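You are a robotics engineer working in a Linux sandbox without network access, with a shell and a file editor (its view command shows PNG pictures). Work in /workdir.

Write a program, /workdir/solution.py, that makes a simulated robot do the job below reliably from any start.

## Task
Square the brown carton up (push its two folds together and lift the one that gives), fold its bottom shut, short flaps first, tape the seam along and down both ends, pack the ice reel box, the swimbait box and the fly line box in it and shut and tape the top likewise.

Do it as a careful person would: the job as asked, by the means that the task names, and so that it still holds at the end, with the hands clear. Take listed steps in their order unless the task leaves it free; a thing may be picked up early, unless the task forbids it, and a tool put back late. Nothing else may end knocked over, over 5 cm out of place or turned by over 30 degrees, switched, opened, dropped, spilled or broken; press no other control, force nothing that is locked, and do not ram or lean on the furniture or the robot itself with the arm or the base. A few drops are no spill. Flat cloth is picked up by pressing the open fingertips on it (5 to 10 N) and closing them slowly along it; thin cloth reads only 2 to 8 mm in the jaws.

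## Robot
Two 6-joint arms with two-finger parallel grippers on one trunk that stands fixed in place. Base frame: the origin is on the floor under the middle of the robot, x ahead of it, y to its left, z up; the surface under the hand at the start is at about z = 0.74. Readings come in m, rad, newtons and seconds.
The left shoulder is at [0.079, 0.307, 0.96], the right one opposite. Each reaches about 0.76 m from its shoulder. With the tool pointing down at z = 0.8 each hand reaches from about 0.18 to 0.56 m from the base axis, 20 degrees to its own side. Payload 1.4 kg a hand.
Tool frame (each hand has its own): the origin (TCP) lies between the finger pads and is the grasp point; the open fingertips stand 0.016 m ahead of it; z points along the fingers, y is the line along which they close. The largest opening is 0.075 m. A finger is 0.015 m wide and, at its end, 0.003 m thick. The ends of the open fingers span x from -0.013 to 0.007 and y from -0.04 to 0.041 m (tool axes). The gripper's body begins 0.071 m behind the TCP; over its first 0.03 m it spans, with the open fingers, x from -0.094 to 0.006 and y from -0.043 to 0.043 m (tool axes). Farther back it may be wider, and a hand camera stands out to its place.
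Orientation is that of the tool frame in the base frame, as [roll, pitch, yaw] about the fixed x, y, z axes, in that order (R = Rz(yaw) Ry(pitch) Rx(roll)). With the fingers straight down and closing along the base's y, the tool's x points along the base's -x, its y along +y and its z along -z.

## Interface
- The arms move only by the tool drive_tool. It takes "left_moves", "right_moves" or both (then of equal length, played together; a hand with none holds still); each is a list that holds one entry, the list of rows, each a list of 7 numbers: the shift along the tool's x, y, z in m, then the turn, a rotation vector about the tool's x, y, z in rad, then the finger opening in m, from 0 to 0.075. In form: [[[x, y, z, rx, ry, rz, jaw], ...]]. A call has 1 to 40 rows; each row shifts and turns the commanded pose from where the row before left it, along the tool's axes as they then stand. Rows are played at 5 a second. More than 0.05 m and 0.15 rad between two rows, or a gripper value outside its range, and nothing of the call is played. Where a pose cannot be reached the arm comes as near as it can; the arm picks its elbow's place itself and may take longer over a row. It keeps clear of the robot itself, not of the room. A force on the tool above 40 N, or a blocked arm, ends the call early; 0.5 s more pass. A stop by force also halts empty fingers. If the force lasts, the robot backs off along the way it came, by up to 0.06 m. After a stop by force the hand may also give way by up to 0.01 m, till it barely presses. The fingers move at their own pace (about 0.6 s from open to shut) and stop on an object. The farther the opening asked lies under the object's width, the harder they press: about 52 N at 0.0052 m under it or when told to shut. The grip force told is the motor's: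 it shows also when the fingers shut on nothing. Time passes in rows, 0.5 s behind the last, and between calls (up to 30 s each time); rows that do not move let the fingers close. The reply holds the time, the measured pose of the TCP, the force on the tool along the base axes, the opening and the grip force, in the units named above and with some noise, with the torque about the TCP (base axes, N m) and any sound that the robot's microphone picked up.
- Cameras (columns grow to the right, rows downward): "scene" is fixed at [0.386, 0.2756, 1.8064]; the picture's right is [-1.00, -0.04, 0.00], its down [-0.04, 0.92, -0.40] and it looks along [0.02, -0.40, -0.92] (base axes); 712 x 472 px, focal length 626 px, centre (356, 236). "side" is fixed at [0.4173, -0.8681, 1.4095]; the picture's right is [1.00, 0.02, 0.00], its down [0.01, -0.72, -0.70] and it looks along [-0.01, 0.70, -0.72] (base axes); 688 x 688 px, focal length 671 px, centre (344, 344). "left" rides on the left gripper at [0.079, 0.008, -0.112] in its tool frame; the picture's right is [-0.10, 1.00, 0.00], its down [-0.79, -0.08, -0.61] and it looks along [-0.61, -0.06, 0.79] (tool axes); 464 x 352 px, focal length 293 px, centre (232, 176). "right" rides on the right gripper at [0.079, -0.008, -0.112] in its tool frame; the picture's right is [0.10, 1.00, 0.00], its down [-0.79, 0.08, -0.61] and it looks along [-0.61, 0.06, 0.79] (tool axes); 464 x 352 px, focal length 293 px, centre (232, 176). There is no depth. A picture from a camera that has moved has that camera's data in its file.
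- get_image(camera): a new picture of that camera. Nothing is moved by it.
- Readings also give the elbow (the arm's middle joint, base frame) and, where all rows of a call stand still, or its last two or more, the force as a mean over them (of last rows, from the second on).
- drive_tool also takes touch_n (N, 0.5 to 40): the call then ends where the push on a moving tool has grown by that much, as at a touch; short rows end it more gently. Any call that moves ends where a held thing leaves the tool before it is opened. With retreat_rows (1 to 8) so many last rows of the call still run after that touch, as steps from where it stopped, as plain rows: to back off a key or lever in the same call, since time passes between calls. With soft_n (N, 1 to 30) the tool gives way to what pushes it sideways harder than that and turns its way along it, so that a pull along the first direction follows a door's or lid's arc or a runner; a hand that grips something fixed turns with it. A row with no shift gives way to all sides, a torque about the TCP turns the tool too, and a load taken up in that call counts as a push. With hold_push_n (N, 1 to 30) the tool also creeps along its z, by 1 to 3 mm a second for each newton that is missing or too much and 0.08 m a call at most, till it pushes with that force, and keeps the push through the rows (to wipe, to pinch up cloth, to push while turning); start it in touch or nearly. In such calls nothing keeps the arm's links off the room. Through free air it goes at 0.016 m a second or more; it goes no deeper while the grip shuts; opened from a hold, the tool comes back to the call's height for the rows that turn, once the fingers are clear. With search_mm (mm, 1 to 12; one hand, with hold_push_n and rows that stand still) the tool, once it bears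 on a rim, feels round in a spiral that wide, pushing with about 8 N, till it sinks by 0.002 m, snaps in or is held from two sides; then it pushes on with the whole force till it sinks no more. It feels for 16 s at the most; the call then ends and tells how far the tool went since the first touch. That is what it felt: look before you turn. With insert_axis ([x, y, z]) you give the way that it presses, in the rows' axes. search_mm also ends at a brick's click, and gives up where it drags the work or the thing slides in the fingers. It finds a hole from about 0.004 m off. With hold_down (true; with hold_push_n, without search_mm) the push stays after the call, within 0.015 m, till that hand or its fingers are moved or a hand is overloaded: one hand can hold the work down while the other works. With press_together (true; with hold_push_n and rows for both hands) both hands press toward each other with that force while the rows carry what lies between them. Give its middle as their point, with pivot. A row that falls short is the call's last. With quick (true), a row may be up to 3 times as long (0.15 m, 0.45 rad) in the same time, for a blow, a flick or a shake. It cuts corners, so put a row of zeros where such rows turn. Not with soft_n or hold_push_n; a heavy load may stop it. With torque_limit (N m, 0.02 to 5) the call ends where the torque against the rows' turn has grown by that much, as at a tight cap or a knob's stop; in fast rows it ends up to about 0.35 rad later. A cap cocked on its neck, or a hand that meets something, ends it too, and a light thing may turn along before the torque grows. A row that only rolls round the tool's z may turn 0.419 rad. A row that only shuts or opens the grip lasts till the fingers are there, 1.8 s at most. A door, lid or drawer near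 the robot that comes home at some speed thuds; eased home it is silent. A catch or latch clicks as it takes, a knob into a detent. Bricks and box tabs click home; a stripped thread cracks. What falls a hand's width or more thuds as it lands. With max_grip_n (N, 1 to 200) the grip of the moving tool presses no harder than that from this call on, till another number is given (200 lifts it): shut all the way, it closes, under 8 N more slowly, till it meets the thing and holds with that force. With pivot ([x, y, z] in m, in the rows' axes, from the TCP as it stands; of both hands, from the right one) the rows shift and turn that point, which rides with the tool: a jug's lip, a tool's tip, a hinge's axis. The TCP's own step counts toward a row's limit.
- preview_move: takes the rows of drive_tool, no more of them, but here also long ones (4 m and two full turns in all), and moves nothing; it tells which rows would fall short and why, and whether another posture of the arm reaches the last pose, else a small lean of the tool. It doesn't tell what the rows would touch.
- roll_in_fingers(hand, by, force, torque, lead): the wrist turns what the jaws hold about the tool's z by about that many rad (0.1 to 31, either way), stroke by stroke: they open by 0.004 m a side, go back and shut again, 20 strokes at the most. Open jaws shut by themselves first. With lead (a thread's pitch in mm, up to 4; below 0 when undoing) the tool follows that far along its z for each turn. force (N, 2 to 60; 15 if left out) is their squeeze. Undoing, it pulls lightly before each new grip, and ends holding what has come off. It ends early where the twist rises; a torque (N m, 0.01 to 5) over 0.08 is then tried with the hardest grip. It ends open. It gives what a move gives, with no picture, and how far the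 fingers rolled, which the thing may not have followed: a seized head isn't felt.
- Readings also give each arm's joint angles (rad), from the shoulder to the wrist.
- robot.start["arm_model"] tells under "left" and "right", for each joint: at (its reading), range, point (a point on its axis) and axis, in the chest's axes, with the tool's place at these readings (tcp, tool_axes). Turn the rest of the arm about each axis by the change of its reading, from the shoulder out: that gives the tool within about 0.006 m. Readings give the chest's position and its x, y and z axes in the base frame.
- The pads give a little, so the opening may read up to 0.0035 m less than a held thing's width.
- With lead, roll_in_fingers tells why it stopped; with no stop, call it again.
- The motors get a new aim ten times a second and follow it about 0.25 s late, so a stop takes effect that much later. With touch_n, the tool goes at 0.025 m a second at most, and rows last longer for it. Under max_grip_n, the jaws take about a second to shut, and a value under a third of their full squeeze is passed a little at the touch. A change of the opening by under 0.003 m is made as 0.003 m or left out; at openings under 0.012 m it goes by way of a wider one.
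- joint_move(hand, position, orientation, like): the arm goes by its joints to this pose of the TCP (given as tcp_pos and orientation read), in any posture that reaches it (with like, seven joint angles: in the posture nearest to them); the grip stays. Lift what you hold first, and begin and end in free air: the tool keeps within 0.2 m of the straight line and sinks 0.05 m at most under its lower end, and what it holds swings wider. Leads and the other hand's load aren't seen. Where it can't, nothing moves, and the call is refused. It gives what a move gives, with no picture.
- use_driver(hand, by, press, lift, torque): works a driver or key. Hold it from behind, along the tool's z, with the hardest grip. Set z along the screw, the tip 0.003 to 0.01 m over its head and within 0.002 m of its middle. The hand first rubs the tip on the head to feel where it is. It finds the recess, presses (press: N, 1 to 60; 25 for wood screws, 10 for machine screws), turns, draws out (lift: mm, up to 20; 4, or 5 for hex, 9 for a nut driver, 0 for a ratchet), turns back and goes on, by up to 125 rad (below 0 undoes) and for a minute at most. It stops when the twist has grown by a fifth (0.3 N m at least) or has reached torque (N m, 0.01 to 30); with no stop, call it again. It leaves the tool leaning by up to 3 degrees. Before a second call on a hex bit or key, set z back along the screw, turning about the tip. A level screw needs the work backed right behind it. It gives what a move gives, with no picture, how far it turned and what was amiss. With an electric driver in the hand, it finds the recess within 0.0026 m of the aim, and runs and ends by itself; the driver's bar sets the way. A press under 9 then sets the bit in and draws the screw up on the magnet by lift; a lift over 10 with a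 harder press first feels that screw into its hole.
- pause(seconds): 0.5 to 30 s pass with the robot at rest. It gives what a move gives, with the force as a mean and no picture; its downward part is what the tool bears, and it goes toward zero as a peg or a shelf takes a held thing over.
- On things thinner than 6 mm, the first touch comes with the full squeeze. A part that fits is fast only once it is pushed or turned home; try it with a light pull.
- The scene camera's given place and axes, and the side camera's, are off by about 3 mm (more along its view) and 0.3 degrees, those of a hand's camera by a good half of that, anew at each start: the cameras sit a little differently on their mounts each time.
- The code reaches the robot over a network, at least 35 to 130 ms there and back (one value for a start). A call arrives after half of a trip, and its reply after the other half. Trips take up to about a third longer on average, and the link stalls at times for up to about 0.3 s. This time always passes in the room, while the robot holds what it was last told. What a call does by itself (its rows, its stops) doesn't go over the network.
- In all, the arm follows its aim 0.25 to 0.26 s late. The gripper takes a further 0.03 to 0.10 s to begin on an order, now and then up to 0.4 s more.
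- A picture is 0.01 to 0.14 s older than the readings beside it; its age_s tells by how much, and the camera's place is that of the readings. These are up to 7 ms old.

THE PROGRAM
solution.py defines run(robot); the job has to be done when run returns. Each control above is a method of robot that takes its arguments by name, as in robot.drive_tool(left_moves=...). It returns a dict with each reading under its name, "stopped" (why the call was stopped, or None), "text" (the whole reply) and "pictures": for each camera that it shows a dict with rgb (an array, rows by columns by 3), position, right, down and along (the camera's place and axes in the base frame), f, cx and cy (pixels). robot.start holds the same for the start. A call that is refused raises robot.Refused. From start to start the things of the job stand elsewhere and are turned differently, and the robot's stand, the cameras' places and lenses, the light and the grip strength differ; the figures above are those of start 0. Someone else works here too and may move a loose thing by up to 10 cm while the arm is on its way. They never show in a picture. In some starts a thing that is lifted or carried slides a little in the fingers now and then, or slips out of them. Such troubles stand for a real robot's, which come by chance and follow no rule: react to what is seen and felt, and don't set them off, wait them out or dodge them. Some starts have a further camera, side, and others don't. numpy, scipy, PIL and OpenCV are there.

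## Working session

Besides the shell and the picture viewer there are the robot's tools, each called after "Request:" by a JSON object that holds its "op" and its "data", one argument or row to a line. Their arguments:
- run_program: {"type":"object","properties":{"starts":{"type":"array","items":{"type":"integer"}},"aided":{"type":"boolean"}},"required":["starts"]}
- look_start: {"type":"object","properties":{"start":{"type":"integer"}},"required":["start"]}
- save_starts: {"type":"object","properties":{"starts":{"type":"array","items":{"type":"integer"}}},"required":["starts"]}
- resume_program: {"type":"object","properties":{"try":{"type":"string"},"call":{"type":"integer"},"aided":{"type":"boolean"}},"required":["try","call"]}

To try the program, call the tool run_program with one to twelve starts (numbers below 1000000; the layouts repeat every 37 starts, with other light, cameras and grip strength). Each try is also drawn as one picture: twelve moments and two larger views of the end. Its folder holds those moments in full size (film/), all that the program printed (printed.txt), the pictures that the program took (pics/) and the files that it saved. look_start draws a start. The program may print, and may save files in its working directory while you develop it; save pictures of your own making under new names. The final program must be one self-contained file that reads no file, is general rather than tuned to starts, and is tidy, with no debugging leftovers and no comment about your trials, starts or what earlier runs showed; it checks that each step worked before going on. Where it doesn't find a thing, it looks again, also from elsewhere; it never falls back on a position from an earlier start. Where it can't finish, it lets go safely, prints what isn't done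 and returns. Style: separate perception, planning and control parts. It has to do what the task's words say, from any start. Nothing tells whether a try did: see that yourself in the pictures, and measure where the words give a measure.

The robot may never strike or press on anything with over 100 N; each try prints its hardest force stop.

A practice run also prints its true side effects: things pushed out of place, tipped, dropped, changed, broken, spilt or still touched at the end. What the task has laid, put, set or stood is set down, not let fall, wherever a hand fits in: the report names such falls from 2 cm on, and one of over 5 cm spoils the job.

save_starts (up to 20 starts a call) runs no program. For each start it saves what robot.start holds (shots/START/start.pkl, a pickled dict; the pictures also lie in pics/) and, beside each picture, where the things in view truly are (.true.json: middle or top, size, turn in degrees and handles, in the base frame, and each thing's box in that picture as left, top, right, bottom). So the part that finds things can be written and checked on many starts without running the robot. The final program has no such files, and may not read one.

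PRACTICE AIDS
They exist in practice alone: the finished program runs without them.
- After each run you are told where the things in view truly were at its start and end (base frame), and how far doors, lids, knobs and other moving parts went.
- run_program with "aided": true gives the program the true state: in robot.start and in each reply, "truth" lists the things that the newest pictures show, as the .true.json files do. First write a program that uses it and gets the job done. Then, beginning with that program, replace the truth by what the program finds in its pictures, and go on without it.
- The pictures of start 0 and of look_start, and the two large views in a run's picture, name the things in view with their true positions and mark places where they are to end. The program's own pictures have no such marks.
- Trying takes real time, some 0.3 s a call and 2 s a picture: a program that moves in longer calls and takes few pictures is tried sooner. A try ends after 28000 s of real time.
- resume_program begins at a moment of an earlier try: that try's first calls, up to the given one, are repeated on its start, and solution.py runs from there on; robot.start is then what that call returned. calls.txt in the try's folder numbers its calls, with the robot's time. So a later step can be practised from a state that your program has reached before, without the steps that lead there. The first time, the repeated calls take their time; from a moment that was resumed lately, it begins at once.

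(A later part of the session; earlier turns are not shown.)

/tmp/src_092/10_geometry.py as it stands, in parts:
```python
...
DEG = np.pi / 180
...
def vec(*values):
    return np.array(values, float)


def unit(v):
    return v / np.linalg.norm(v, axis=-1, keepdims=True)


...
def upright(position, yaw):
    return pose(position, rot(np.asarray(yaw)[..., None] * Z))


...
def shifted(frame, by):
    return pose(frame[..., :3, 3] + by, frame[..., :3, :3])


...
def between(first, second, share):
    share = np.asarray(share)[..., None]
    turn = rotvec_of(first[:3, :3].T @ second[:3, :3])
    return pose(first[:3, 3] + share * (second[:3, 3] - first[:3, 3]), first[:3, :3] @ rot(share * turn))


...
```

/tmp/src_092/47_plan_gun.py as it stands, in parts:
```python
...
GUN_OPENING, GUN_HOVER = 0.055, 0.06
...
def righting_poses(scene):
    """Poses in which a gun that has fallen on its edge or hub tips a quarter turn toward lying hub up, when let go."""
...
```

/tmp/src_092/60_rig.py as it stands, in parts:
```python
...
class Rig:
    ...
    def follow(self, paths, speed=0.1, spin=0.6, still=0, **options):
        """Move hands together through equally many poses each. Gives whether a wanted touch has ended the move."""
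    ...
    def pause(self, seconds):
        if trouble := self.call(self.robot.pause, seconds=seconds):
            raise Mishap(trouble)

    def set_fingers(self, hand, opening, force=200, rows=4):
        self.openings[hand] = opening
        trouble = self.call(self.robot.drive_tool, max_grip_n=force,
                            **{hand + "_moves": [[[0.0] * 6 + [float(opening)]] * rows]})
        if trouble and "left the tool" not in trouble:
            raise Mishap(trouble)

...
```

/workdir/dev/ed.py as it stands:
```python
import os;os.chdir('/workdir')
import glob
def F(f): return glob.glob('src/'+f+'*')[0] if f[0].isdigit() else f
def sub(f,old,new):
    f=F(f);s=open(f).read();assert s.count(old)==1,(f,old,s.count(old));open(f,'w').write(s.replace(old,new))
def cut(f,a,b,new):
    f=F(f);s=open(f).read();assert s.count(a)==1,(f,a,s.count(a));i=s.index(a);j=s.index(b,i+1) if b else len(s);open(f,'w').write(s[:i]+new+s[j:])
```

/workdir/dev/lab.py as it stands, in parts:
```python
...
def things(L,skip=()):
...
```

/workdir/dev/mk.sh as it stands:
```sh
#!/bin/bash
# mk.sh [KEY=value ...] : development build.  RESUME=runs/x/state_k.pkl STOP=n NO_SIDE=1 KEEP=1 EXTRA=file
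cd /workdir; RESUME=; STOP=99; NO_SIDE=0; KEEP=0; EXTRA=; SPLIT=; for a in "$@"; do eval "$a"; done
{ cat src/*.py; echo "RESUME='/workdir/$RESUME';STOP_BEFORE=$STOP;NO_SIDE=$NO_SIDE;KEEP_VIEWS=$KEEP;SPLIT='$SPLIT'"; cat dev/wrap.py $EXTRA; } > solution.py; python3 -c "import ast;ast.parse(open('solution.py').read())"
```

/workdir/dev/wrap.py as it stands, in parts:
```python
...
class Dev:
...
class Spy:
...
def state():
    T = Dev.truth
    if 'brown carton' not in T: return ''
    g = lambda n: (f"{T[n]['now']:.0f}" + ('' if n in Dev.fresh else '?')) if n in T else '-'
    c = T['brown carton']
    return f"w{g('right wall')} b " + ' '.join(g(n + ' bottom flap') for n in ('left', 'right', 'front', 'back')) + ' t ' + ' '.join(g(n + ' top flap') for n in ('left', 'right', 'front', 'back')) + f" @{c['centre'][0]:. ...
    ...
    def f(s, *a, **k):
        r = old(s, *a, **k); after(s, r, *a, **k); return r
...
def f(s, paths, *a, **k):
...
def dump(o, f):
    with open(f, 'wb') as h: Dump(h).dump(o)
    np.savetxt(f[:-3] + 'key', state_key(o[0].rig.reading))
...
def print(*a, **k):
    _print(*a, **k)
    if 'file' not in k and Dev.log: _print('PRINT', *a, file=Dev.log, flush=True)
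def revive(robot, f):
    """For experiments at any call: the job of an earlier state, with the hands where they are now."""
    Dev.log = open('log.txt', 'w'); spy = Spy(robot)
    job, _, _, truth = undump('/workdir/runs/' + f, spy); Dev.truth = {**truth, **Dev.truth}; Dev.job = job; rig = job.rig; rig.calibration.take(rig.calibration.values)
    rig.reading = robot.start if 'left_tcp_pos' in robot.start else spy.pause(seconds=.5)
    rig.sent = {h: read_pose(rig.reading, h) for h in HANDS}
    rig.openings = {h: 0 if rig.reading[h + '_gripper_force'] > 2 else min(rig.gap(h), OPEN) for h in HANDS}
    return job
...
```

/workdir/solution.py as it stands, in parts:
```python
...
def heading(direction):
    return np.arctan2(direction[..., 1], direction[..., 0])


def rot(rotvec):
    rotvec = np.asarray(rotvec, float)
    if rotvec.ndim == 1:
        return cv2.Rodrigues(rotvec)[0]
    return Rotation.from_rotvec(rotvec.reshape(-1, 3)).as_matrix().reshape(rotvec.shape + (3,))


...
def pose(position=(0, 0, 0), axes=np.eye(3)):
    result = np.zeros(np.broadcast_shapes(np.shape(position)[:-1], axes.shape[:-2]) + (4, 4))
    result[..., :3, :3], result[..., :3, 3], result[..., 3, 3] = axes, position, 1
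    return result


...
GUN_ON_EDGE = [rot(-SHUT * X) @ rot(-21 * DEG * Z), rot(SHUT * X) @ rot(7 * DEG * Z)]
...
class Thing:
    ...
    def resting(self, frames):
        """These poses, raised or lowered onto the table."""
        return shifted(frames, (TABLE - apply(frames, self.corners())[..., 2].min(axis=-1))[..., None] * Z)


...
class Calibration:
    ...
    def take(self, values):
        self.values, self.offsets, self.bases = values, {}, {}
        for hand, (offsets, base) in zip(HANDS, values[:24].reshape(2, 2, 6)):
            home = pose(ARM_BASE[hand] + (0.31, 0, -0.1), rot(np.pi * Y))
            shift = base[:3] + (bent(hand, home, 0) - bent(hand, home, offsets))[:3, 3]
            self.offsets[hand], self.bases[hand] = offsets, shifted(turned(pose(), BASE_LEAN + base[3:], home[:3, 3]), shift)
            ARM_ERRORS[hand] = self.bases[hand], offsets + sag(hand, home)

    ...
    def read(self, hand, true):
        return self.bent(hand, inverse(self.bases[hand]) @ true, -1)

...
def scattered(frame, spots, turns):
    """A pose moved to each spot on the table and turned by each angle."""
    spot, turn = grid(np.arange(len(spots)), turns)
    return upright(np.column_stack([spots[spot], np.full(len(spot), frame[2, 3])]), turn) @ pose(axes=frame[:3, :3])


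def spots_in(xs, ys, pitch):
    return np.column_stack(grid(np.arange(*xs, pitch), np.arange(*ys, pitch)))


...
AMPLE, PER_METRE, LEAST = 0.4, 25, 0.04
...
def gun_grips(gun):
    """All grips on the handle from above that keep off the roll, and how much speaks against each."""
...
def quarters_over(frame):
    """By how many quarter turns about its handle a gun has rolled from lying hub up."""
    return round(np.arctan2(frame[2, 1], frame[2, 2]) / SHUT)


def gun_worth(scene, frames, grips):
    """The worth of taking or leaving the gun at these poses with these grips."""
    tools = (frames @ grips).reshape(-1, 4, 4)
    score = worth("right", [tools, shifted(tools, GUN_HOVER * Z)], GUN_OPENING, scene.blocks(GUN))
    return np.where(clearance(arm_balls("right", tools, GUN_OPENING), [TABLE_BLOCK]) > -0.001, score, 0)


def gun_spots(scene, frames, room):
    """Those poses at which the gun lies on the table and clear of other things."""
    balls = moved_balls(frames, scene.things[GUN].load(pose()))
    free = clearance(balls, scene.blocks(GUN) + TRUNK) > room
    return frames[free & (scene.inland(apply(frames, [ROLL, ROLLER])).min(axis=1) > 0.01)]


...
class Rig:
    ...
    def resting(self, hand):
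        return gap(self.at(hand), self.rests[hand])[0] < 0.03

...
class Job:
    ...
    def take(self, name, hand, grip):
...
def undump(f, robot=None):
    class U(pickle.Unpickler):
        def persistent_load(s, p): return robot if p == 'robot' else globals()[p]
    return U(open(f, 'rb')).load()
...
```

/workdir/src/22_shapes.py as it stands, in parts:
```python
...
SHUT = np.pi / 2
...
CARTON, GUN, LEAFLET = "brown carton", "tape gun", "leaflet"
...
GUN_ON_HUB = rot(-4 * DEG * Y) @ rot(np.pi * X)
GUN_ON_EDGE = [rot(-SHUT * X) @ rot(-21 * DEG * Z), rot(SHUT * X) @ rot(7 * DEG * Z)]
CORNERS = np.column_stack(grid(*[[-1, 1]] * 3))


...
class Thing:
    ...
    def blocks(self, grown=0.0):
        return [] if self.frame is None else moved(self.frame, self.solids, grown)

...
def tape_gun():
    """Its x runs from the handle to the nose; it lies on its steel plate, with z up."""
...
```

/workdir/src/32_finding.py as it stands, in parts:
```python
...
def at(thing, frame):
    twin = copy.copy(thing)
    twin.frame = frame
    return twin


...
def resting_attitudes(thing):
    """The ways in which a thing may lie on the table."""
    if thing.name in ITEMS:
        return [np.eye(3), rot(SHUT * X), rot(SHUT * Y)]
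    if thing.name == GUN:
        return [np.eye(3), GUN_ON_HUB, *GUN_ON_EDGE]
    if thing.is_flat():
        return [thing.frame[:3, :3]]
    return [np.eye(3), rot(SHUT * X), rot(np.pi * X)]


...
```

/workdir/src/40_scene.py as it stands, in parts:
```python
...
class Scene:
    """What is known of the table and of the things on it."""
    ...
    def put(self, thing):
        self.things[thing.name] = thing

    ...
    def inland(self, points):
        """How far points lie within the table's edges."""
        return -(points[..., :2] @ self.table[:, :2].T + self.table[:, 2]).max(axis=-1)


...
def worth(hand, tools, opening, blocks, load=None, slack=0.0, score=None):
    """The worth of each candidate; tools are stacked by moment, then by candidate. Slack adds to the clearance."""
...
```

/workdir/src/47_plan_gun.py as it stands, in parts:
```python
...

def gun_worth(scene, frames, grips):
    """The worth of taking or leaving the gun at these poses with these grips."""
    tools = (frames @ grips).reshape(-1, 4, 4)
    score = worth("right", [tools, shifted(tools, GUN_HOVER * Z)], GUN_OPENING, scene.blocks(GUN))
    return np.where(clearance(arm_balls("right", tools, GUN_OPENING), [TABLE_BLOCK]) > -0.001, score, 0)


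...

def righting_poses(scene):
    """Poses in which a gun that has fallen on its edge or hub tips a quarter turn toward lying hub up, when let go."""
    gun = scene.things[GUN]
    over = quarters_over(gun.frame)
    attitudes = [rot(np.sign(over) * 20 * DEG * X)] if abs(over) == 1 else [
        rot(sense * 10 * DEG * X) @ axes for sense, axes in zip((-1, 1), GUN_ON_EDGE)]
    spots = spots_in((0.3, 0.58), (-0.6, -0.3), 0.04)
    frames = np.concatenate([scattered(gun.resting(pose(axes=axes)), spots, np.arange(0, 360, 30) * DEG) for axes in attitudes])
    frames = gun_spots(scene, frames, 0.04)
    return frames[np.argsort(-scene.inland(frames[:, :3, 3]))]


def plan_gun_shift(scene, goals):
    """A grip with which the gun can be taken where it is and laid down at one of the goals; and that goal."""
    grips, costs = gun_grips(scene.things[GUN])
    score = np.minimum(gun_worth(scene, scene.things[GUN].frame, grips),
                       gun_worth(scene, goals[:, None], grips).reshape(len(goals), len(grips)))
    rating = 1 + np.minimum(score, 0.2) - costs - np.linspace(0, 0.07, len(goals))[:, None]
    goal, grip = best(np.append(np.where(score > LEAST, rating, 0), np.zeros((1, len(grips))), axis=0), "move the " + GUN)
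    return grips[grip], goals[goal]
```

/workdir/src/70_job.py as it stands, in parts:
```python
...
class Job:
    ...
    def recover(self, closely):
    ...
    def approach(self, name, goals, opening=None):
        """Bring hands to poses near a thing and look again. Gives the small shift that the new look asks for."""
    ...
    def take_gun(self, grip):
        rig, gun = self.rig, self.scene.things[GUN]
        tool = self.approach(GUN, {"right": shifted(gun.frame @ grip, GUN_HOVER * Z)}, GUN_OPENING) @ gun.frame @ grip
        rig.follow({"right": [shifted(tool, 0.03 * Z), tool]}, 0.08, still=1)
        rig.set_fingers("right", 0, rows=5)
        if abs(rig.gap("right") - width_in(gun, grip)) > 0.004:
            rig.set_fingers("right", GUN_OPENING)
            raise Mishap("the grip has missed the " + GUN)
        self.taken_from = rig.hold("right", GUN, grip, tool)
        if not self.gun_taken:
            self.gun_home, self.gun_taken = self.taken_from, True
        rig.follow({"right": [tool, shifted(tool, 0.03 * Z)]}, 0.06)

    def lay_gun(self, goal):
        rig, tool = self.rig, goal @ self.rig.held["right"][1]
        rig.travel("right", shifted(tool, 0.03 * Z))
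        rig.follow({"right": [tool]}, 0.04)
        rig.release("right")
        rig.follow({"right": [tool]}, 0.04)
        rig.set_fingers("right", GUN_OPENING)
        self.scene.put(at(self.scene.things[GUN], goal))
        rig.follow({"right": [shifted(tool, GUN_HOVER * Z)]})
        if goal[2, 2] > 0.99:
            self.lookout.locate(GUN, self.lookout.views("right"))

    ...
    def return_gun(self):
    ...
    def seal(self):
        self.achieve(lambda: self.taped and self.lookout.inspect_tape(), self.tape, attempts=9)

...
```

```bash
cd /workdir; cat src/40_scene.py; mkdir -p exp; cat > exp/flip53.py <<'E'
def run(robot):
    job = revive(robot, '092_start53/state_7.pkl'); rig = job.rig
    job.flap_doubted = False
    fresh = Scene()
    for k, v in fresh.__dict__.items(): job.scene.__dict__.setdefault(k, v)
    job.scene.put(at(tape_gun(), upright(vec(0.59, -0.46, 0.769), 98 * DEG)))
    job.gun_taken = True
    rig.fallen.add(GUN)
    try:
        job.recover(True)
        job.rig.pause(0.5); dump((job, 7, Dev.calls, Dev.truth), 'state_7.pkl')
        job.seal()
        job.return_gun()
        print('done', state())
    except Exception:
        tb = traceback.extract_tb(sys.exc_info()[2]); print('FAILED', repr(sys.exc_info()[1]), '<'.join(f'{f.name}:{f.lineno}' for f in tb[::-1][:6]))
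E
bash dev/mk.sh NO_SIDE=1 EXTRA=exp/flip53.py
```

```text
# ----------------------------------------------------------------------------------------------
# Planning: the scene, and the rating of moves. A worth is the least margin of any joint, in rad,
# or the least clearance, with a centimetre counted as a quarter of a radian
# ----------------------------------------------------------------------------------------------

AMPLE, PER_METRE, LEAST = 0.4, 25, 0.04


class Mishap(Exception):
    """A step has gone wrong; it may be tried again."""


class Moved(Mishap):
    """A thing has turned out to be elsewhere."""


class NoWay(Mishap):
    """The arms cannot do a step with the things where they are."""


class Stuck(Exception):
    """A step cannot be done."""


class Scene:
    """What is known of the table and of the things on it."""

    def __init__(self):
        self.things, self.table = {}, None

    @property
    def carton(self):
        return self.things[CARTON]

    def put(self, thing):
        self.things[thing.name] = thing

    def having(self, *things):
        """A copy of the scene in which these things are otherwise."""
        twin = copy.copy(self)
        twin.things = {**self.things, **{thing.name: thing for thing in things}}
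        return twin

    def without(self, *names):
        twin = copy.copy(self)
        twin.things = {name: thing for name, thing in self.things.items() if name not in names}
        return twin

    @contextlib.contextmanager
    def wary_of(self, thing):
        """Pictures from afar may mislead, so the hands also keep clear of where a thing was thought to be."""
        if gap(thing.frame, self.things[thing.name].frame)[0] > 0.025:
            self.put(at(Thing("doubt", {}, [at(thing, pose()).hull()]), thing.frame))
        try:
            yield
        finally:
            self.things.pop("doubt", None)

    def blocks(self, *but):
        """The things as obstacles, a carton as its hull."""
        groups = [[thing.hull()] if name == CARTON else thing.blocks(0.008 * (name == LEAFLET))
                  for name, thing in self.things.items() if name not in but]
        return sum(groups, [])

    def hiding(self, name):
        """What may hide a thing from a camera."""
        return TRUNK + PLINTHS + [block for other, thing in self.things.items() if other != name
                                  for block in thing.blocks()]

    def inland(self, points):
        """How far points lie within the table's edges."""
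        return -(points[..., :2] @ self.table[:, :2].T + self.table[:, 2]).max(axis=-1)


def attitudes(tilts, step=20):
    """Tool orientations with the fingers leaning by these angles from straight down, every way round."""
    tilt, azimuth, roll = grid(np.array(tilts) * DEG, *[np.arange(0, 360, step) * DEG] * 2)
    along, level = swung(-Z, swung(X, Y, azimuth), tilt), swung(Y, -X, azimuth)
    return tool_axes(along, swung(level, cross(along, level), roll))[(tilt > 0) | (azimuth == 0)]


def worth(hand, tools, opening, blocks, load=None, slack=0.0, score=None):
    """The worth of each candidate; tools are stacked by moment, then by candidate. Slack adds to the clearance."""
    tools = np.asarray(tools)
    reach = reach_margin(hand, tools).min(axis=0)
    score = np.minimum(reach - 0.6 * np.maximum(reach - AMPLE / 2, 0), AMPLE if score is None else score)
    for moment in tools:
        keep = np.flatnonzero(score > 0)
        for part in np.array_split(keep, len(keep) // 500 + 1) if len(keep) else ():
            balls = arm_balls(hand, moment[part], opening, load)
            room = np.minimum(clearance(balls, blocks) + slack, own_room(balls) / 2)
            score[part] = np.minimum(score[part], PER_METRE * room)
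    return score


def best(score, what):
    index = np.unravel_index(np.argmax(score), np.shape(score))
    if np.asarray(score)[index] < LEAST:
        raise NoWay("the arms find no way to " + what)
    return index if len(index) > 1 else index[0]


def some(places, what):
    if not len(places):
        raise NoWay("there is no place " + what)
    return places


def best_plan(planner, choices):
    """The best plan that a planner makes for any of these choices. A plan begins with its worth."""
    plans, failure = [], None
    for choice in choices:
        try:
            plans.append(planner(choice))
        except Mishap as mishap:
            failure = mishap
    if not plans:
        raise failure
    return max(plans, key=lambda plan: plan[0])


def planned_worth(planner, *arguments):
    """The worth of what a planner makes of its task; zero where it finds no way."""
    try:
        return planner(*arguments)[0]
    except Mishap:
        return 0


def apart(first, second):
    """The worth of the gap between the two arms."""
    return 5 * (spacing(first[..., 1::2, :], second[..., 1::2, :]) - 0.025)


def best_pair(tools, scores, openings, what, count=40):
    """For each hand the index of its candidate, so that both are good and the arms stay apart."""
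    picks, balls = {}, {}
    for hand in HANDS:
        order = np.argsort(-scores[hand])[:max(np.sum(scores[hand] > scores[hand].max() / 2), 1)]
        picks[hand] = order[np.unique(np.int32(np.linspace(0, 1, count) ** 2 * (len(order) - 1)))]
        balls[hand] = arm_balls(hand, np.asarray(tools[hand])[:, picks[hand]], openings[hand])
    gaps = np.min([apart(left[:, None], right) for left, right in zip(*balls.values())], axis=0)
    left, right = (scores[hand][picks[hand]] for hand in HANDS)
    score = np.minimum(np.minimum.outer(left, right), gaps) + 0.02 * np.add.outer(left, right)
    return {hand: picks[hand][index] for hand, index in zip(HANDS, best(score, what))}, score.max()


class Stroke:
    """Tool poses in turn, each with the force that a point of the tool is to push with there."""

    def __init__(self, hand, tools, forces=(0, 0, 0), points=TIP):
        self.hand, self.tools = hand, np.asarray(tools)
        self.forces, self.points = (np.broadcast_to(values, (len(tools), 3)) for values in (forces, points))

    def moved(self, shift):
        return Stroke(self.hand, shift @ self.tools, self.forces @ shift[:3, :3].T, self.points)

    def aims(self):
        return [pressing(self.hand, *moment) for moment in zip(self.tools, self.forces, self.points)]
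```

Request:
{"op": "resume_program", "data": {
  "try": "092_start53",
  "call": 332,
  "aided": true
}}

```text
start 53: the program ran to its end; ended at 878 s after 86 calls; force stops 0; side effects: none; picture: runs/093_start53/film.png
truly, at the start (base frame, m): brown carton middle [0.499, -0.126, 0.742], turned -78.0 degrees; ice reel box middle [0.498, 0.075, 0.76], turned -73.0 degrees; brown carton inside top [0.455, -0.135, 0.818], turned -78.0 degrees; swimbait box middle [0.624, 0.073, 0.755], turned -47.0 degrees; fly line box middle [0.571, 0.24, 0.757], turned -104.0 degrees; brown carton front bottom flap middle [0.412, -0.145, 0.742], turned to 0.0 degrees (shut 90.0, open 0.0); brown carton left bottom flap middle [0.408, -0.11, 0.748], turned to 0.0 degrees (shut 90.0, open 0.0); brown carton back bottom flap middle [0.444, -0.291, 0.751], turned to 0.0 degrees (shut 90.0, open 0.0); brown carton left wall middle [0.491, -0.092, 0.748], turned to 2.0 degrees (shut 90.0, open 0.0); brown carton right bottom flap middle [0.455, -0.325, 0.744], turned to -0.0 degrees (shut 90.0, open 0.0); brown carton back wall middle [0.531, -0.272, 0.751], turned to 178.0 degrees (shut 90.0, open 0.0); brown carton right wall middle [0.538, -0.307, 0.744], turned to 2.0 degrees (shut 90.0, open 0.0); brown carton left top flap middle [0.574, -0.074, 0.748], turned to 0.0 degrees (shut 90.0, open 0.0); brown carton front top flap middle [0.586, -0.107, 0.742], turned to 0.0 degrees (shut 90.0, open 0.0); brown carton back top flap middle [0.618, -0.253, 0.751], turned to 0.0 degrees (shut 90.0, open 0.0); brown carton right top flap middle [0.621, -0.289, 0.744], turned to -0.0 degrees (shut 90.0, open 0.0)
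truly, at the end (base frame, m): ice reel box middle [0.441, 0.3, 0.76], turned -43.0 degrees; brown carton inside top [0.453, -0.193, 0.911], turned 141.0 degrees; swimbait box middle [0.517, 0.374, 0.755], turned -17.0 degrees; fly line box middle [0.571, 0.24, 0.757], turned -104.0 degrees; red tape gun middle [0.547, -0.547, 0.827], turned 152.0 degrees; brown carton left wall middle [0.538, -0.261, 0.866], turned to 87.4 degrees (shut 90.0, open 0.0); brown carton left top flap middle [0.538, -0.261, 0.782], turned to 0.0 degrees (shut 90.0, open 0.0); brown carton back wall middle [0.4, -0.249, 0.866], turned to 92.6 degrees (shut 90.0, open 0.0); brown carton left bottom flap middle [0.509, -0.236, 0.913], turned to 89.9 degrees (shut 90.0, open 0.0); brown carton back top flap middle [0.401, -0.249, 0.778], turned to 0.6 degrees (shut 90.0, open 0.0); brown carton back bottom flap middle [0.417, -0.228, 0.944], turned to 44.5 degrees (shut 90.0, open 0.0); brown carton front bottom flap middle [0.484, -0.155, 0.943], turned to 47.6 degrees (shut 90.0, open 0.0); brown carton front top flap middle [0.5, -0.134, 0.778], turned to 2.1 degrees (shut 90.0, open 0.0); brown carton right bottom flap middle [0.392, -0.146, 0.914], turned to 88.6 degrees (shut 90.0, open 0.0); brown carton right wall middle [0.363, -0.121, 0.866], turned to 87.4 degrees (shut 90.0, open 0.0); brown carton right top flap middle [0.363, -0.121, 0.782], turned to -0.0 degrees (shut 90.0, open 0.0)
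truly, parts that move: brown carton front bottom flap turns from 90 (shut) to 0 (open) degrees: 0 at the start, -1.5 to 84.4 on the way, 47.6 at the end; brown carton left bottom flap turns from 90 (shut) to 0 (open) degrees: 0 at the start, -5.3 to 149.2 on the way, 89.9 at the end; brown carton back bottom flap turns from 90 (shut) to 0 (open) degrees: 0 at the start, 0 to 78.9 on the way, 44.5 at the end; brown carton left wall turns from 90 (shut) to 0 (open) degrees: 2 at the start, 2 to 135 on the way, 87.4 at the end; brown carton right bottom flap turns from 90 (shut) to 0 (open) degrees: -0 at the start, -0.5 to 146.2 on the way, 88.6 at the end; brown carton back wall turns from 90 (shut) to 0 (open) degrees: 178 at the start, 45 to 178 on the way, 92.6 at the end; brown carton right wall turns from 90 (shut) to 0 (open) degrees: 2 at the start, 2 to 135 on the way, 87.4 at the end; brown carton left top flap turns from 90 (shut) to 0 (open) degrees: 0 at the start, 0 to 0 on the way, 0 at the end
FAILED Stuck('the tape gun is nowhere to be seen') search:2513<f:3188<find_anew:2538<locate:2533<f:3188<inspect:2549
```

```bash
cd /workdir; cut -c1-250 runs/093_start53/log.txt | grep -v "   fit" | head -100
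```

```text
[1 664s] withdraw:2426 | l[0.266 0.442 0.958] e[-0. -0. -0.] 0.0d F[ 1.  2. -0.] g0 | r[ 0.266 -0.439  0.959] e[ 0. -1.  1.] 0.1d F[-0.  1. -0.] g0 w87 b 90 89 48 44 t 0 -0 2? 1 @0.501,-0.133,0.866 y141 t90
[2 664s] LOC brown carton (0.446,-0.196,0.867,-40) ['sc'] err[-3.7 -5.6  1. ] -1.6d lean-1.7 up[90. 88. 48. 44.]  w87 b 90 89 48 44 t 0 -0 2? 1 @0.501,-0.133,0.866 y141 t90
[5 671s] look_on_flaps:2571>travel | r[ 0.419 -0.307  1.084] e[-0. -3. -1.] 0.8d F[-1.  1. -0.] g0 
[7 677s] look_on_flaps:2571>travel | l[0.369 0.075 0.988] e[-1. -1. -0.] 0.7d F[-1.  0. -0.] g0 
[9 677s] LOC brown carton (0.445,-0.192,0.867,-39) ['ri', 'le', 'sc'] err[-5.2 -1.9  1. ] -0.6d lean-2.6 up[90. 88. 48. 46.]  w87 b 90 89 48 44 t 0 -0 2 1 @0.501,-0.133,0.866 y141 t90
[9 677s] FLAPS (0.445,-0.192,0.867,-39) err[-5.1 -1.8  1. ] -0.6d lean-2.5 up[90. 88. 49. 46.]  w87 b 90 89 48 44 t 0 -0 2 1 @0.501,-0.133,0.866 y141 t90
[9 677s]    find tape gun 63 77 0.82 1
[9 677s] FOUND tape gun (0.486,-0.474,0.770,128) err[-11.4  -3.4   2.7] +0.6d tilt176 (stale)
[9 677s] LOC ice reel box (0.439,0.299,0.760,137) ['sc'] err[-1.7 -0.6  0. ] -0.2d tilt0 
[9 677s] LOC fly line box (0.568,0.236,0.757,76) ['sc'] err[-3.2 -3.9  0.5] +0.1d tilt0 
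[9 677s] LOC swimbait box (0.508,0.375,0.755,162) ['sc'] err[-8.8  1.3  0. ] -0.9d tilt0 
[10 679s] pause (0.5,) w87 b 90 89 48 44 t 0 -0 2 1 @0.501,-0.133,0.866 y141 t90
[11 685s] approach:2714>travel | r[ 0.497 -0.52   0.82 ] e[-3.  0.  2.] 0.5d F[ 1. -0.  1.] g55 
[13 685s] LOC tape gun (0.487,-0.472,0.770,129) ['sc', 'ri'] err[-9.6 -0.5  2.7] +2.4d tilt176 
[14 687s]    MOVED tape gun [0.497, -0.471, 0.767] 127.0 -> [0.492, -0.465, 0.767] 129.0 176
[14 687s] take_gun:2972 | r[ 0.51  -0.525  0.763] e[ 8. -8.  5.] 2.1d F[ 2. -2.  2.] g55 w87 b 90? 89 48 44 t 0 -0 2 1 @0.501,-0.133,0.866 y141 t90
[15 689s]    MOVED tape gun [0.492, -0.465, 0.767] 129.0 -> [0.488, -0.464, 0.767] 128.0 176
[15 689s] fingers right 21.7mm 56.1N
[16 691s] take_gun:2980 | r[ 0.504 -0.52   0.788] e[-2. -4. -5.] 1.1d F[ 2. -1. -4.] g22 held[17.  2. -1.] w87 b 90 89 48 44 t 0 -0 2? 1 @0.501,-0.133,0.866 y141 t90
[17 696s] lay_gun:2984>travel | r[ 0.591 -0.568  0.824] e[ 2.  2. -7.] 2.8d F[ 0. -1. -4.] g22 held[18. -2.  1.] 
[18 698s] lay_gun:2985 | r[ 0.589 -0.568  0.792] e[ 0.  2. -9.] 2.7d F[-1.  0. -3.] g22 held[18. -2.  1.] w87 b 90 89 48 44 t 0 -0 2 1? @0.501,-0.133,0.866 y141 t90
[19 699s]    MOVED tape gun [0.528, -0.572, 0.798] -177.0 -> [0.527, -0.572, 0.793] -176.0 100
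[19 699s] lay_gun:2987 | r[ 0.587 -0.569  0.786] e[-1. -1. -4.] 1.1d F[ 2. -0. -2.] g22 w87 b 90 89 48 44 t 0 -0 2 1? @0.501,-0.133,0.866 y141 t90
[20 700s]    MOVED tape gun [0.527, -0.572, 0.793] -176.0 -> [0.523, -0.567, 0.789] 178.0 90
[20 700s] fingers right 54.8mm 0.0N
[21 702s]    MOVED tape gun [0.523, -0.567, 0.789] 178.0 -> [0.507, -0.568, 0.809] 170.0 90
[21 702s] lay_gun:2990 | r[ 0.586 -0.571  0.843] e[-2. -3. -7.] 1.0d F[ 0.  0. -2.] g55 w87 b 90 89 48 44 t 0 -0 2 1? @0.501,-0.133,0.866 y141 t90
[22 706s]    MOVED tape gun [0.507, -0.568, 0.809] 170.0 -> [0.566, -0.575, 0.789] 168.0 90
[22 706s] shift_gun:3004>travel | r[ 0.265 -0.445  0.964] e[-1. -4.  4.] 0.9d F[ 0. -1.  1.] g55 
[23 707s] shift_gun:3004>travel | r[ 0.265 -0.44   0.96 ] e[-1.  1. -0.] 0.5d F[ 0. -1.  0.] g55 
[24 709s] look_over:2466>travel | r[ 0.386 -0.444  0.938] e[0. 3. 1.] 0.7d F[ 1.  0. -1.] g55 
[26 709s]    find tape gun 59 71 0.83 2
[26 709s] FOUND tape gun (0.560,-0.583,0.789,169) err[-6.3 -7.6  0.4] +1.5d tilt90 
[27 714s] approach:2714>travel | r[ 0.517 -0.572  0.891] e[-0.  1. -2.] 0.3d F[ 0. -1.  1.] g0 
[29 714s]    find tape gun 61 106 0.58 2
[29 714s] LOC tape gun (0.556,-0.581,0.789,172) ['sc', 'ri'] err[-9.5 -6.3  0.4] +4.3d tilt90 
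[30 722s]    MOVED tape gun [0.566, -0.575, 0.789] 168.0 -> [0.568, -0.557, 0.799] 151.0 90
[30 722s] pull:2758 | r[ 0.45  -0.472  0.891] e[ 2.  1. -3.] 0.4d F[ 0. -0.  0.] g0 w87 b 90 89 48 44 t 0 -0 2? 1 @0.501,-0.133,0.866 y141 t90
[31 722s]    find tape gun 19 70 0.27 1
[32 728s]    MOVED tape gun [0.568, -0.557, 0.799] 151.0 -> [0.587, -0.568, 0.789] 150.0 90
[32 728s] inspect:2548>travel | r[ 0.344 -0.531  0.976] e[ 0.  2. -4.] 1.1d F[ 1. -0. -1.] g0 
[33 729s] inspect:2548>travel | r[ 0.343 -0.533  0.979] e[-0. -0. -0.] 0.3d F[ 0. -0. -1.] g0 
[35 729s]    find tape gun 96 113 0.85 2
[35 729s]    find tape gun 96 113 0.85 2
[35 729s] LOC tape gun (0.584,-0.571,0.789,151) ['ri', 'sc'] err[-3.1 -2.8  0.4] +1.3d tilt90 
[36 736s] approach:2714>travel | r[ 0.547 -0.553  0.898] e[ 2. -3.  4.] 1.4d F[-0.  0.  0.] g0 
[37 737s] approach:2714>travel | r[ 0.545 -0.551  0.894] e[-1. -0.  0.] 0.3d F[ 0. -1.  0.] g0 
[39 737s]    find tape gun 63 107 0.59 2
[39 737s] LOC tape gun (0.583,-0.573,0.789,154) ['sc', 'ri'] err[-3.9 -5.   0.4] +4.0d tilt90 
[40 744s]    MOVED tape gun [0.587, -0.568, 0.789] 150.0 -> [0.592, -0.571, 0.791] 151.0 90
[40 744s] pull:2758 | r[ 0.437 -0.499  0.892] e[-0.  0. -2.] 0.7d F[0. 0. 0.] g0 w87 b 90 89 48 44 t 0 -0 2? 1 @0.501,-0.133,0.866 y141 t90
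[41 744s]    MOVED tape gun [0.592, -0.571, 0.791] 151.0 -> [0.596, -0.573, 0.789] 150.0 90
[41 744s]    find tape gun 58 63 0.92 1
[42 749s] inspect:2548>travel | r[ 0.44  -0.473  0.965] e[1. 2. 0.] 1.1d F[-1.  1. -0.] g0 
[44 749s] LOC tape gun (0.595,-0.577,0.789,151) ['ri', 'sc'] err[-0.5 -4.   0.4] +1.5d tilt90 
[45 755s] approach:2714>travel | r[ 0.558 -0.548  0.894] e[-2.  2. -1.] 1.0d F[-1.  1. -0.] g0 
[47 755s]    find tape gun 73 109 0.67 2
[47 755s] LOC tape gun (0.593,-0.578,0.789,153) ['sc', 'ri'] err[-3.2 -4.9  0.4] +3.4d tilt90 
[48 763s]    MOVED tape gun [0.596, -0.573, 0.789] 150.0 -> [0.608, -0.579, 0.79] 151.0 90
[48 763s] pull:2758 | r[ 0.448 -0.494  0.893] e[-2.  2. -3.] 0.9d F[-1.  0. -0.] g0 w87 b 90 89 48 44 t 0 -0 2? 1 @0.501,-0.133,0.866 y141 t90
[49 763s]    find tape gun 56 61 0.92 1
[50 768s] inspect:2548>travel | r[ 0.439 -0.473  0.967] e[0. 1. 2.] 1.0d F[-1. -0. -0.] g0 
[52 768s] LOC tape gun (0.608,-0.584,0.789,152) ['ri', 'sc'] err[-0.4 -5.   0.4] +0.7d tilt90 
[53 771s] approach:2714>travel | r[ 0.565 -0.563  0.896] e[-3.  2.  2.] 1.3d F[-2.  1.  0.] g0 
[54 772s] approach:2714>travel | r[ 0.57  -0.565  0.892] e[ 1.  0. -1.] 0.3d F[-2.  1. -0.] g0 
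[56 772s]    find tape gun 99 161 0.61 2
[56 772s] LOC tape gun (0.608,-0.584,0.789,151) ['sc', 'ri'] err[-0.5 -5.   0.4] -0.3d tilt90 
[57 780s]    MOVED tape gun [0.608, -0.579, 0.789] 151.0 -> [0.547, -0.547, 0.827] 152.0 90
[57 780s] pull:2758 | r[ 0.468 -0.501  0.886] e[ 2.  1. -7.] 0.3d F[ 0. -1. -1.] g0 w87 b 90 89 48 44 t 0 -0 2? 1 @0.501,-0.133,0.866 y141 t90
[58 780s]    find tape gun 18 31 0.58 1
[59 786s] inspect:2548>travel | r[ 0.755 -0.379  0.865] e[ 3.  0. -5.] 0.6d F[ 1. -1. -0.] g0 
[60 787s] inspect:2548>travel | r[ 0.752 -0.378  0.866] e[ 0.  1. -4.] 0.6d F[ 4. -2. -2.] g0 
[62 787s]    find tape gun 5 29 0.17 2
[62 787s]    find tape gun 3 30 0.10 2
[62 787s]    find tape gun 6 19 0.32 2
[62 787s]    find tape gun 6 19 0.32 2
[63 794s] search:2504>travel | l[0.266 0.438 0.96 ] e[-1. -4. -0.] 0.5d F[-0.  1.  1.] g0 
[64 798s] search:2504>travel | r[ 0.269 -0.44   0.957] e[ 2.  1. -3.] 0.4d F[ 1. -1.  1.] g0 
[65 799s] search:2504>travel | r[ 0.265 -0.441  0.96 ] e[-1.  1. -0.] 0.3d F[-0.  0.  0.] g0 
[66 799s]    find tape gun 12 42 0.29 2
[66 799s]    find tape gun 12 42 0.29 2
[67 804s] look_over:2466>travel | r[ 0.32  -0.404  0.977] e[-4.  0.  1.] 0.3d F[-1.  1. -0.] g0 
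[68 805s] look_over:2466>travel | r[ 0.325 -0.405  0.974] e[ 0. -0. -1.] 0.5d F[-2. -0. -1.] g0 
[69 805s]    find tape gun 21 48 0.44 3
[69 805s]    find tape gun 21 48 0.44 3
[70 810s] look_over:2466>travel | l[0.293 0.303 0.938] e[-0. -1.  0.] 0.6d F[0. 0. 1.] g0 
[71 810s]    find tape gun 20 30 0.67 4
[71 810s]    find tape gun 20 30 0.67 4
[72 818s] look_over:2466>travel | l[0.484 0.287 0.908] e[ 0. -2.  1.] 0.9d F[ 0.  0. -0.] g0 
[73 818s]    find tape gun 20 30 0.67 5
[73 818s]    find tape gun 20 30 0.67 5
[74 825s] look_over:2466>travel | r[ 0.283 -0.39   0.839] e[ 1. -2.  1.] 0.7d F[ 0.  0. -1.] g0 
[75 825s]    find tape gun 20 30 0.67 6
[75 825s]    find tape gun 20 30 0.67 6
[76 833s] look_over:2466>travel | l[0.277 0.262 0.995] e[ 2. -3.  2.] 0.3d F[-0.  1.  0.] g0 
[77 834s] look_over:2466>travel | l[0.274 0.265 0.993] e[-1. -0.  0.] 0.1d F[ 0. -0.  1.] g0 
[78 834s]    find tape gun 20 30 0.67 7
[78 834s]    find tape gun 20 30 0.67 7
[79 843s] look_over:2466>travel | r[ 0.243 -0.405  1.043] e[ 4.  0. -0.] 0.5d F[1. 0. 0.] g0 
[80 843s]    find tape gun 22 38 0.58 8
```

View /workdir/runs/093_start53/film.png

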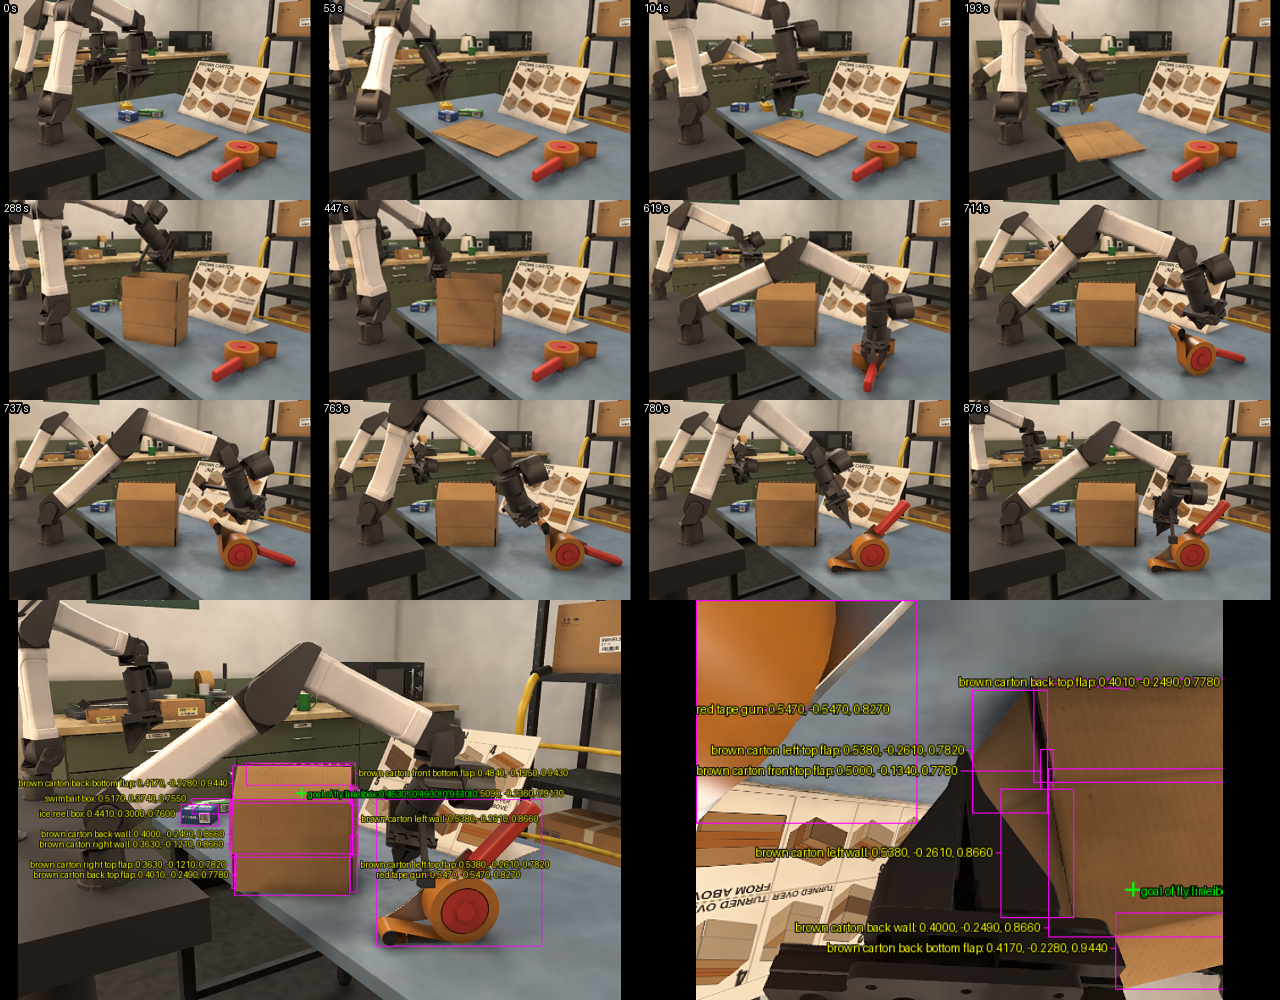

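```bash
cd /workdir; cat > /tmp/g1.py <<'E'
exec(open('/workdir/solution.py').read()); Dev.log=open('/dev/null','w')
job=undump('/workdir/runs/093_start53/state_7.pkl')[0]; job.rig.calibration.take(job.rig.calibration.values)
scene=job.scene; gun=scene.things[GUN]
spots = spots_in((0.3, 0.58), (-0.6, -0.3), 0.04)
import time
for axes in GUN_ON_EDGE:
    g=at(gun,gun.resting(pose(axes=axes))); over=quarters_over(g.frame)
    grips,costs=gun_grips(g)
    print('over',over,len(grips))
    for tilt in (20,30,40):
        t=time.time()
        fin=gun_spots(scene,scattered(gun.resting(pose(axes=rot(np.sign(over)*tilt*DEG*X))),spots,np.arange(0,360,30)*DEG),0.04)
        w=gun_worth(scene,fin[:,None],grips).reshape(len(fin),len(grips))
        ok=w.max(0)>2*LEAST
        print(' tilt',tilt,len(fin),'usable grips',ok.sum(),'best',w.max().round(2),'yaws',sorted(set((heading(fin[w.max(1)>2*LEAST][:,:3,0])/DEG).round())), round(time.time()-t,1))
        if tilt==20: usable=grips[ok]
    fr=gun_spots(scene,scattered(g.frame,spots,np.arange(0,360,30)*DEG),0.04)
    if len(usable):
        w=gun_worth(scene,fr[:,None],usable).reshape(len(fr),-1).max(1)
        yaw=(heading(fr[:,:3,0])/DEG).round()
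        for y in sorted(set(yaw)): print('   yaw',y,(yaw==y).sum(),(w[yaw==y]>2*LEAST).sum(),w[yaw==y].max().round(2))
E
python3 /tmp/g1.py; grep -n "def heading" -A3 src/10*; grep -n "def plan_pull" -A28 src/46*
```

```text
over -1 53
 tilt 20 251 usable grips 53 best 0.4 yaws [np.float64(-150.0), np.float64(-120.0), np.float64(-90.0), np.float64(-60.0), np.float64(-30.0), np.float64(0.0), np.float64(150.0), np.float64(180.0)] 0.5
 tilt 30 250 usable grips 53 best 0.4 yaws [np.float64(-150.0), np.float64(-120.0), np.float64(-90.0), np.float64(-60.0), np.float64(-30.0), np.float64(0.0), np.float64(120.0), np.float64(150.0), np.float64(180.0)] 0.5
 tilt 40 249 usable grips 53 best 0.4 yaws [np.float64(-150.0), np.float64(-120.0), np.float64(-90.0), np.float64(-60.0), np.float64(-30.0), np.float64(0.0), np.float64(120.0), np.float64(150.0), np.float64(180.0)] 0.5
   yaw -150.0 17 6 0.31
   yaw -120.0 17 12 0.35
   yaw -90.0 20 20 0.4
   yaw -60.0 29 29 0.4
   yaw -30.0 39 39 0.4
   yaw -0.0 40 38 0.4
   yaw 30.0 35 35 0.4
   yaw 60.0 24 20 0.4
   yaw 90.0 22 13 0.4
   yaw 120.0 15 5 0.36
   yaw 150.0 16 3 0.31
   yaw 180.0 18 3 0.31
over 1 35
 tilt 20 251 usable grips 29 best 0.4 yaws [np.float64(-60.0), np.float64(-30.0), np.float64(0.0), np.float64(30.0), np.float64(60.0), np.float64(90.0), np.float64(120.0), np.float64(150.0)] 0.5
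 tilt 30 250 usable grips 32 best 0.4 yaws [np.float64(-60.0), np.float64(-30.0), np.float64(0.0), np.float64(30.0), np.float64(60.0), np.float64(90.0), np.float64(120.0), np.float64(150.0)] 0.5
 tilt 40 249 usable grips 35 best 0.4 yaws [np.float64(-60.0), np.float64(-30.0), np.float64(0.0), np.float64(30.0), np.float64(60.0), np.float64(90.0), np.float64(120.0), np.float64(150.0)] 0.5
   yaw -150.0 15 5 0.31
   yaw -120.0 16 11 0.36
   yaw -90.0 19 19 0.4
   yaw -60.0 29 29 0.4
   yaw -30.0 38 32 0.4
   yaw 0.0 40 38 0.4
   yaw 30.0 31 31 0.4
   yaw 60.0 22 18 0.4
   yaw 90.0 19 13 0.4
   yaw 120.0 15 6 0.35
   yaw 150.0 16 3 0.3
   yaw 180.0 12 1 0.11
51:def heading(direction):
52-    return np.arctan2(direction[..., 1], direction[..., 0])
53-
54-
107:def plan_pull(scene, name):
108-    """A stroke that draws a thing from beyond a good grip's reach toward where it is handy; and the thing's shift.
109-
110-    Where the fingers cannot get behind the thing, they press on its top.
111-    """
112-    if name in ITEMS:
113-        with contextlib.suppress(NoWay):
114-            return plan_hook(scene, name)
115-    top = scene.things[name].blocks()[-1].frame[:3, 3] * (1, 1, 2) - TABLE * Z
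116-    length, turn = grid(vec(0.05, 0.08, 0.12), np.arange(0, 360, 15) * DEG)
117-    ways, axes = length[:, None] * swung(X, Y, turn), attitudes(range(0, 61, 10), 20)
118-    gains, blocks = slide_gains(scene, name, ways), scene.blocks(name) + [TABLE_BLOCK]
119-
120-    def pull(choice):
121-        hand, k = choice
122-        spots = top - (0.012 * unit(ways[k]) if name in ITEMS else 0) + np.linspace(0, 1, 4)[:, None] * ways[k]
123-        score = worth(hand, [placed(TIP, axes, spot) for spot in (spots[0] + 0.03 * Z, spots[0], spots[-1])], 0, blocks)
124-        score -= 0.5 * np.maximum(np.abs(axes[:, 2, 0]) - 0.45, 0)
125-        stroke = pressed_along(hand, axes[best(score, "reach the " + name)], spots, 10 if name == GUN else 4)
126-        return min(score.max(), 0.2) + 4 * gains[k], stroke, ways[k]
127-
128-    return best_plan(pull, itertools.product(HANDS, np.argsort(-gains)[:6]))[1:]
129-
130-
131-def backed(board, depth):
132-    """A board made thicker on its outer face, so that it cannot pass between the balls that stand for a hand."""
133-    return Block(board.frame @ pose(depth / 2 * Z), 2 * board.half + depth * Z)
134-
135-
```

```bash
cd /workdir; cat > /tmp/e1.py <<'E'
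exec(open('/workdir/dev/ed.py').read())
sub('22','''rot(SHUT * X) @ rot(7 * DEG * Z)]
''','''rot(SHUT * X) @ rot(7 * DEG * Z)]
GUN_ON_NOSE = rot(-SHUT * X) @ rot(48 * DEG * Z)
''')
sub('32','GUN_ON_HUB, *GUN_ON_EDGE]','GUN_ON_HUB, GUN_ON_NOSE, *GUN_ON_EDGE]')
sub('47','''def gun_worth(scene, frames, grips):
    """The worth of taking or leaving the gun at these poses with these grips."""
    tools = (frames @ grips).reshape(-1, 4, 4)
    score = worth("right", [tools, shifted(tools, GUN_HOVER * Z)], GUN_OPENING, scene.blocks(GUN))
''','''def backed_off(grips):
    """These grips, drawn back square to the handle till the fingers are clear of it."""
    return shifted(grips, -GUN_HOVER * unit(grips[..., :3, 2] * (0, 1, 1)))


def gun_worth(scene, frames, grips):
    """The worth of taking or leaving the gun at these poses with these grips."""
    tools, hovers = ((frames @ poses).reshape(-1, 4, 4) for poses in (grips, backed_off(grips)))
    score = worth("right", [tools, hovers], GUN_OPENING, scene.blocks(GUN))
''')
cut('47','def righting_poses','def plan_gun_shift','''def righting_poses(scene):
    """Poses in which a gun that has fallen on its edge or hub tips a quarter turn toward lying hub up, when let go.

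    On its edge, it is left with its handle toward the robot, in reach for the next quarter turn.
    """
    gun = scene.things[GUN]
    over = quarters_over(gun.frame)
    if abs(over) == 1:
        attitudes, turns = [rot(over * 20 * DEG * X)], np.arange(0, 360, 30) * DEG
    else:
        attitudes = [rot(sense * 10 * DEG * X) @ axes for sense, axes in zip((-1, 1), GUN_ON_EDGE)]
        turns = np.arange(-75, 46, 15) * DEG
    spots = spots_in((0.3, 0.58), (-0.6, -0.3), 0.04)
    frames = gun_spots(scene, np.concatenate([scattered(gun.resting(pose(axes=axes)), spots, turns) for axes in attitudes]), 0.04)
    return frames[np.argsort(-scene.inland(frames[:, :3, 3]))]


''')
cut('70','''        tool = self.approach(GUN, {"right": shifted(gun.frame''','''        rig.set_fingers("right", 0, rows=5)''','''        hover = gun.frame @ backed_off(grip)
        shift = self.approach(GUN, {"right": hover}, GUN_OPENING)
        tool = shift @ gun.frame @ grip
        rig.follow({"right": [between(shift @ hover, tool, 0.5), tool]}, 0.08, still=1)
''')
sub('70','''        rig, tool = self.rig, goal @ self.rig.held["right"][1]
''','''        rig, (_, grip) = self.rig, self.rig.held["right"]
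        tool = goal @ grip
''')
sub('70','''[shifted(tool, GUN_HOVER * Z)]})''','''[goal @ backed_off(grip)]})''')
E
python3 /tmp/e1.py; grep -n "def shifted" -A6 src/10*; grep -n "def unit" -A4 src/10*; grep -n GUN_HOVER src/*; bash dev/mk.sh NO_SIDE=1 EXTRA=exp/flip53.py
```

```text
88:def shifted(frame, by):
89-    return pose(frame[..., :3, 3] + by, frame[..., :3, :3])
90-
91-
92-def turned(frame, rotvec, about):
93-    return pose(about, rot(rotvec)) @ shifted(frame, -np.asarray(about))
94-
29:def unit(v):
30-    return v / np.linalg.norm(v, axis=-1, keepdims=True)
31-
32-
33-def dot(a, b):
src/47_plan_gun.py:5:GUN_OPENING, GUN_HOVER = 0.055, 0.06
src/47_plan_gun.py:30:    return shifted(grips, -GUN_HOVER * unit(grips[..., :3, 2] * (0, 1, 1)))
```

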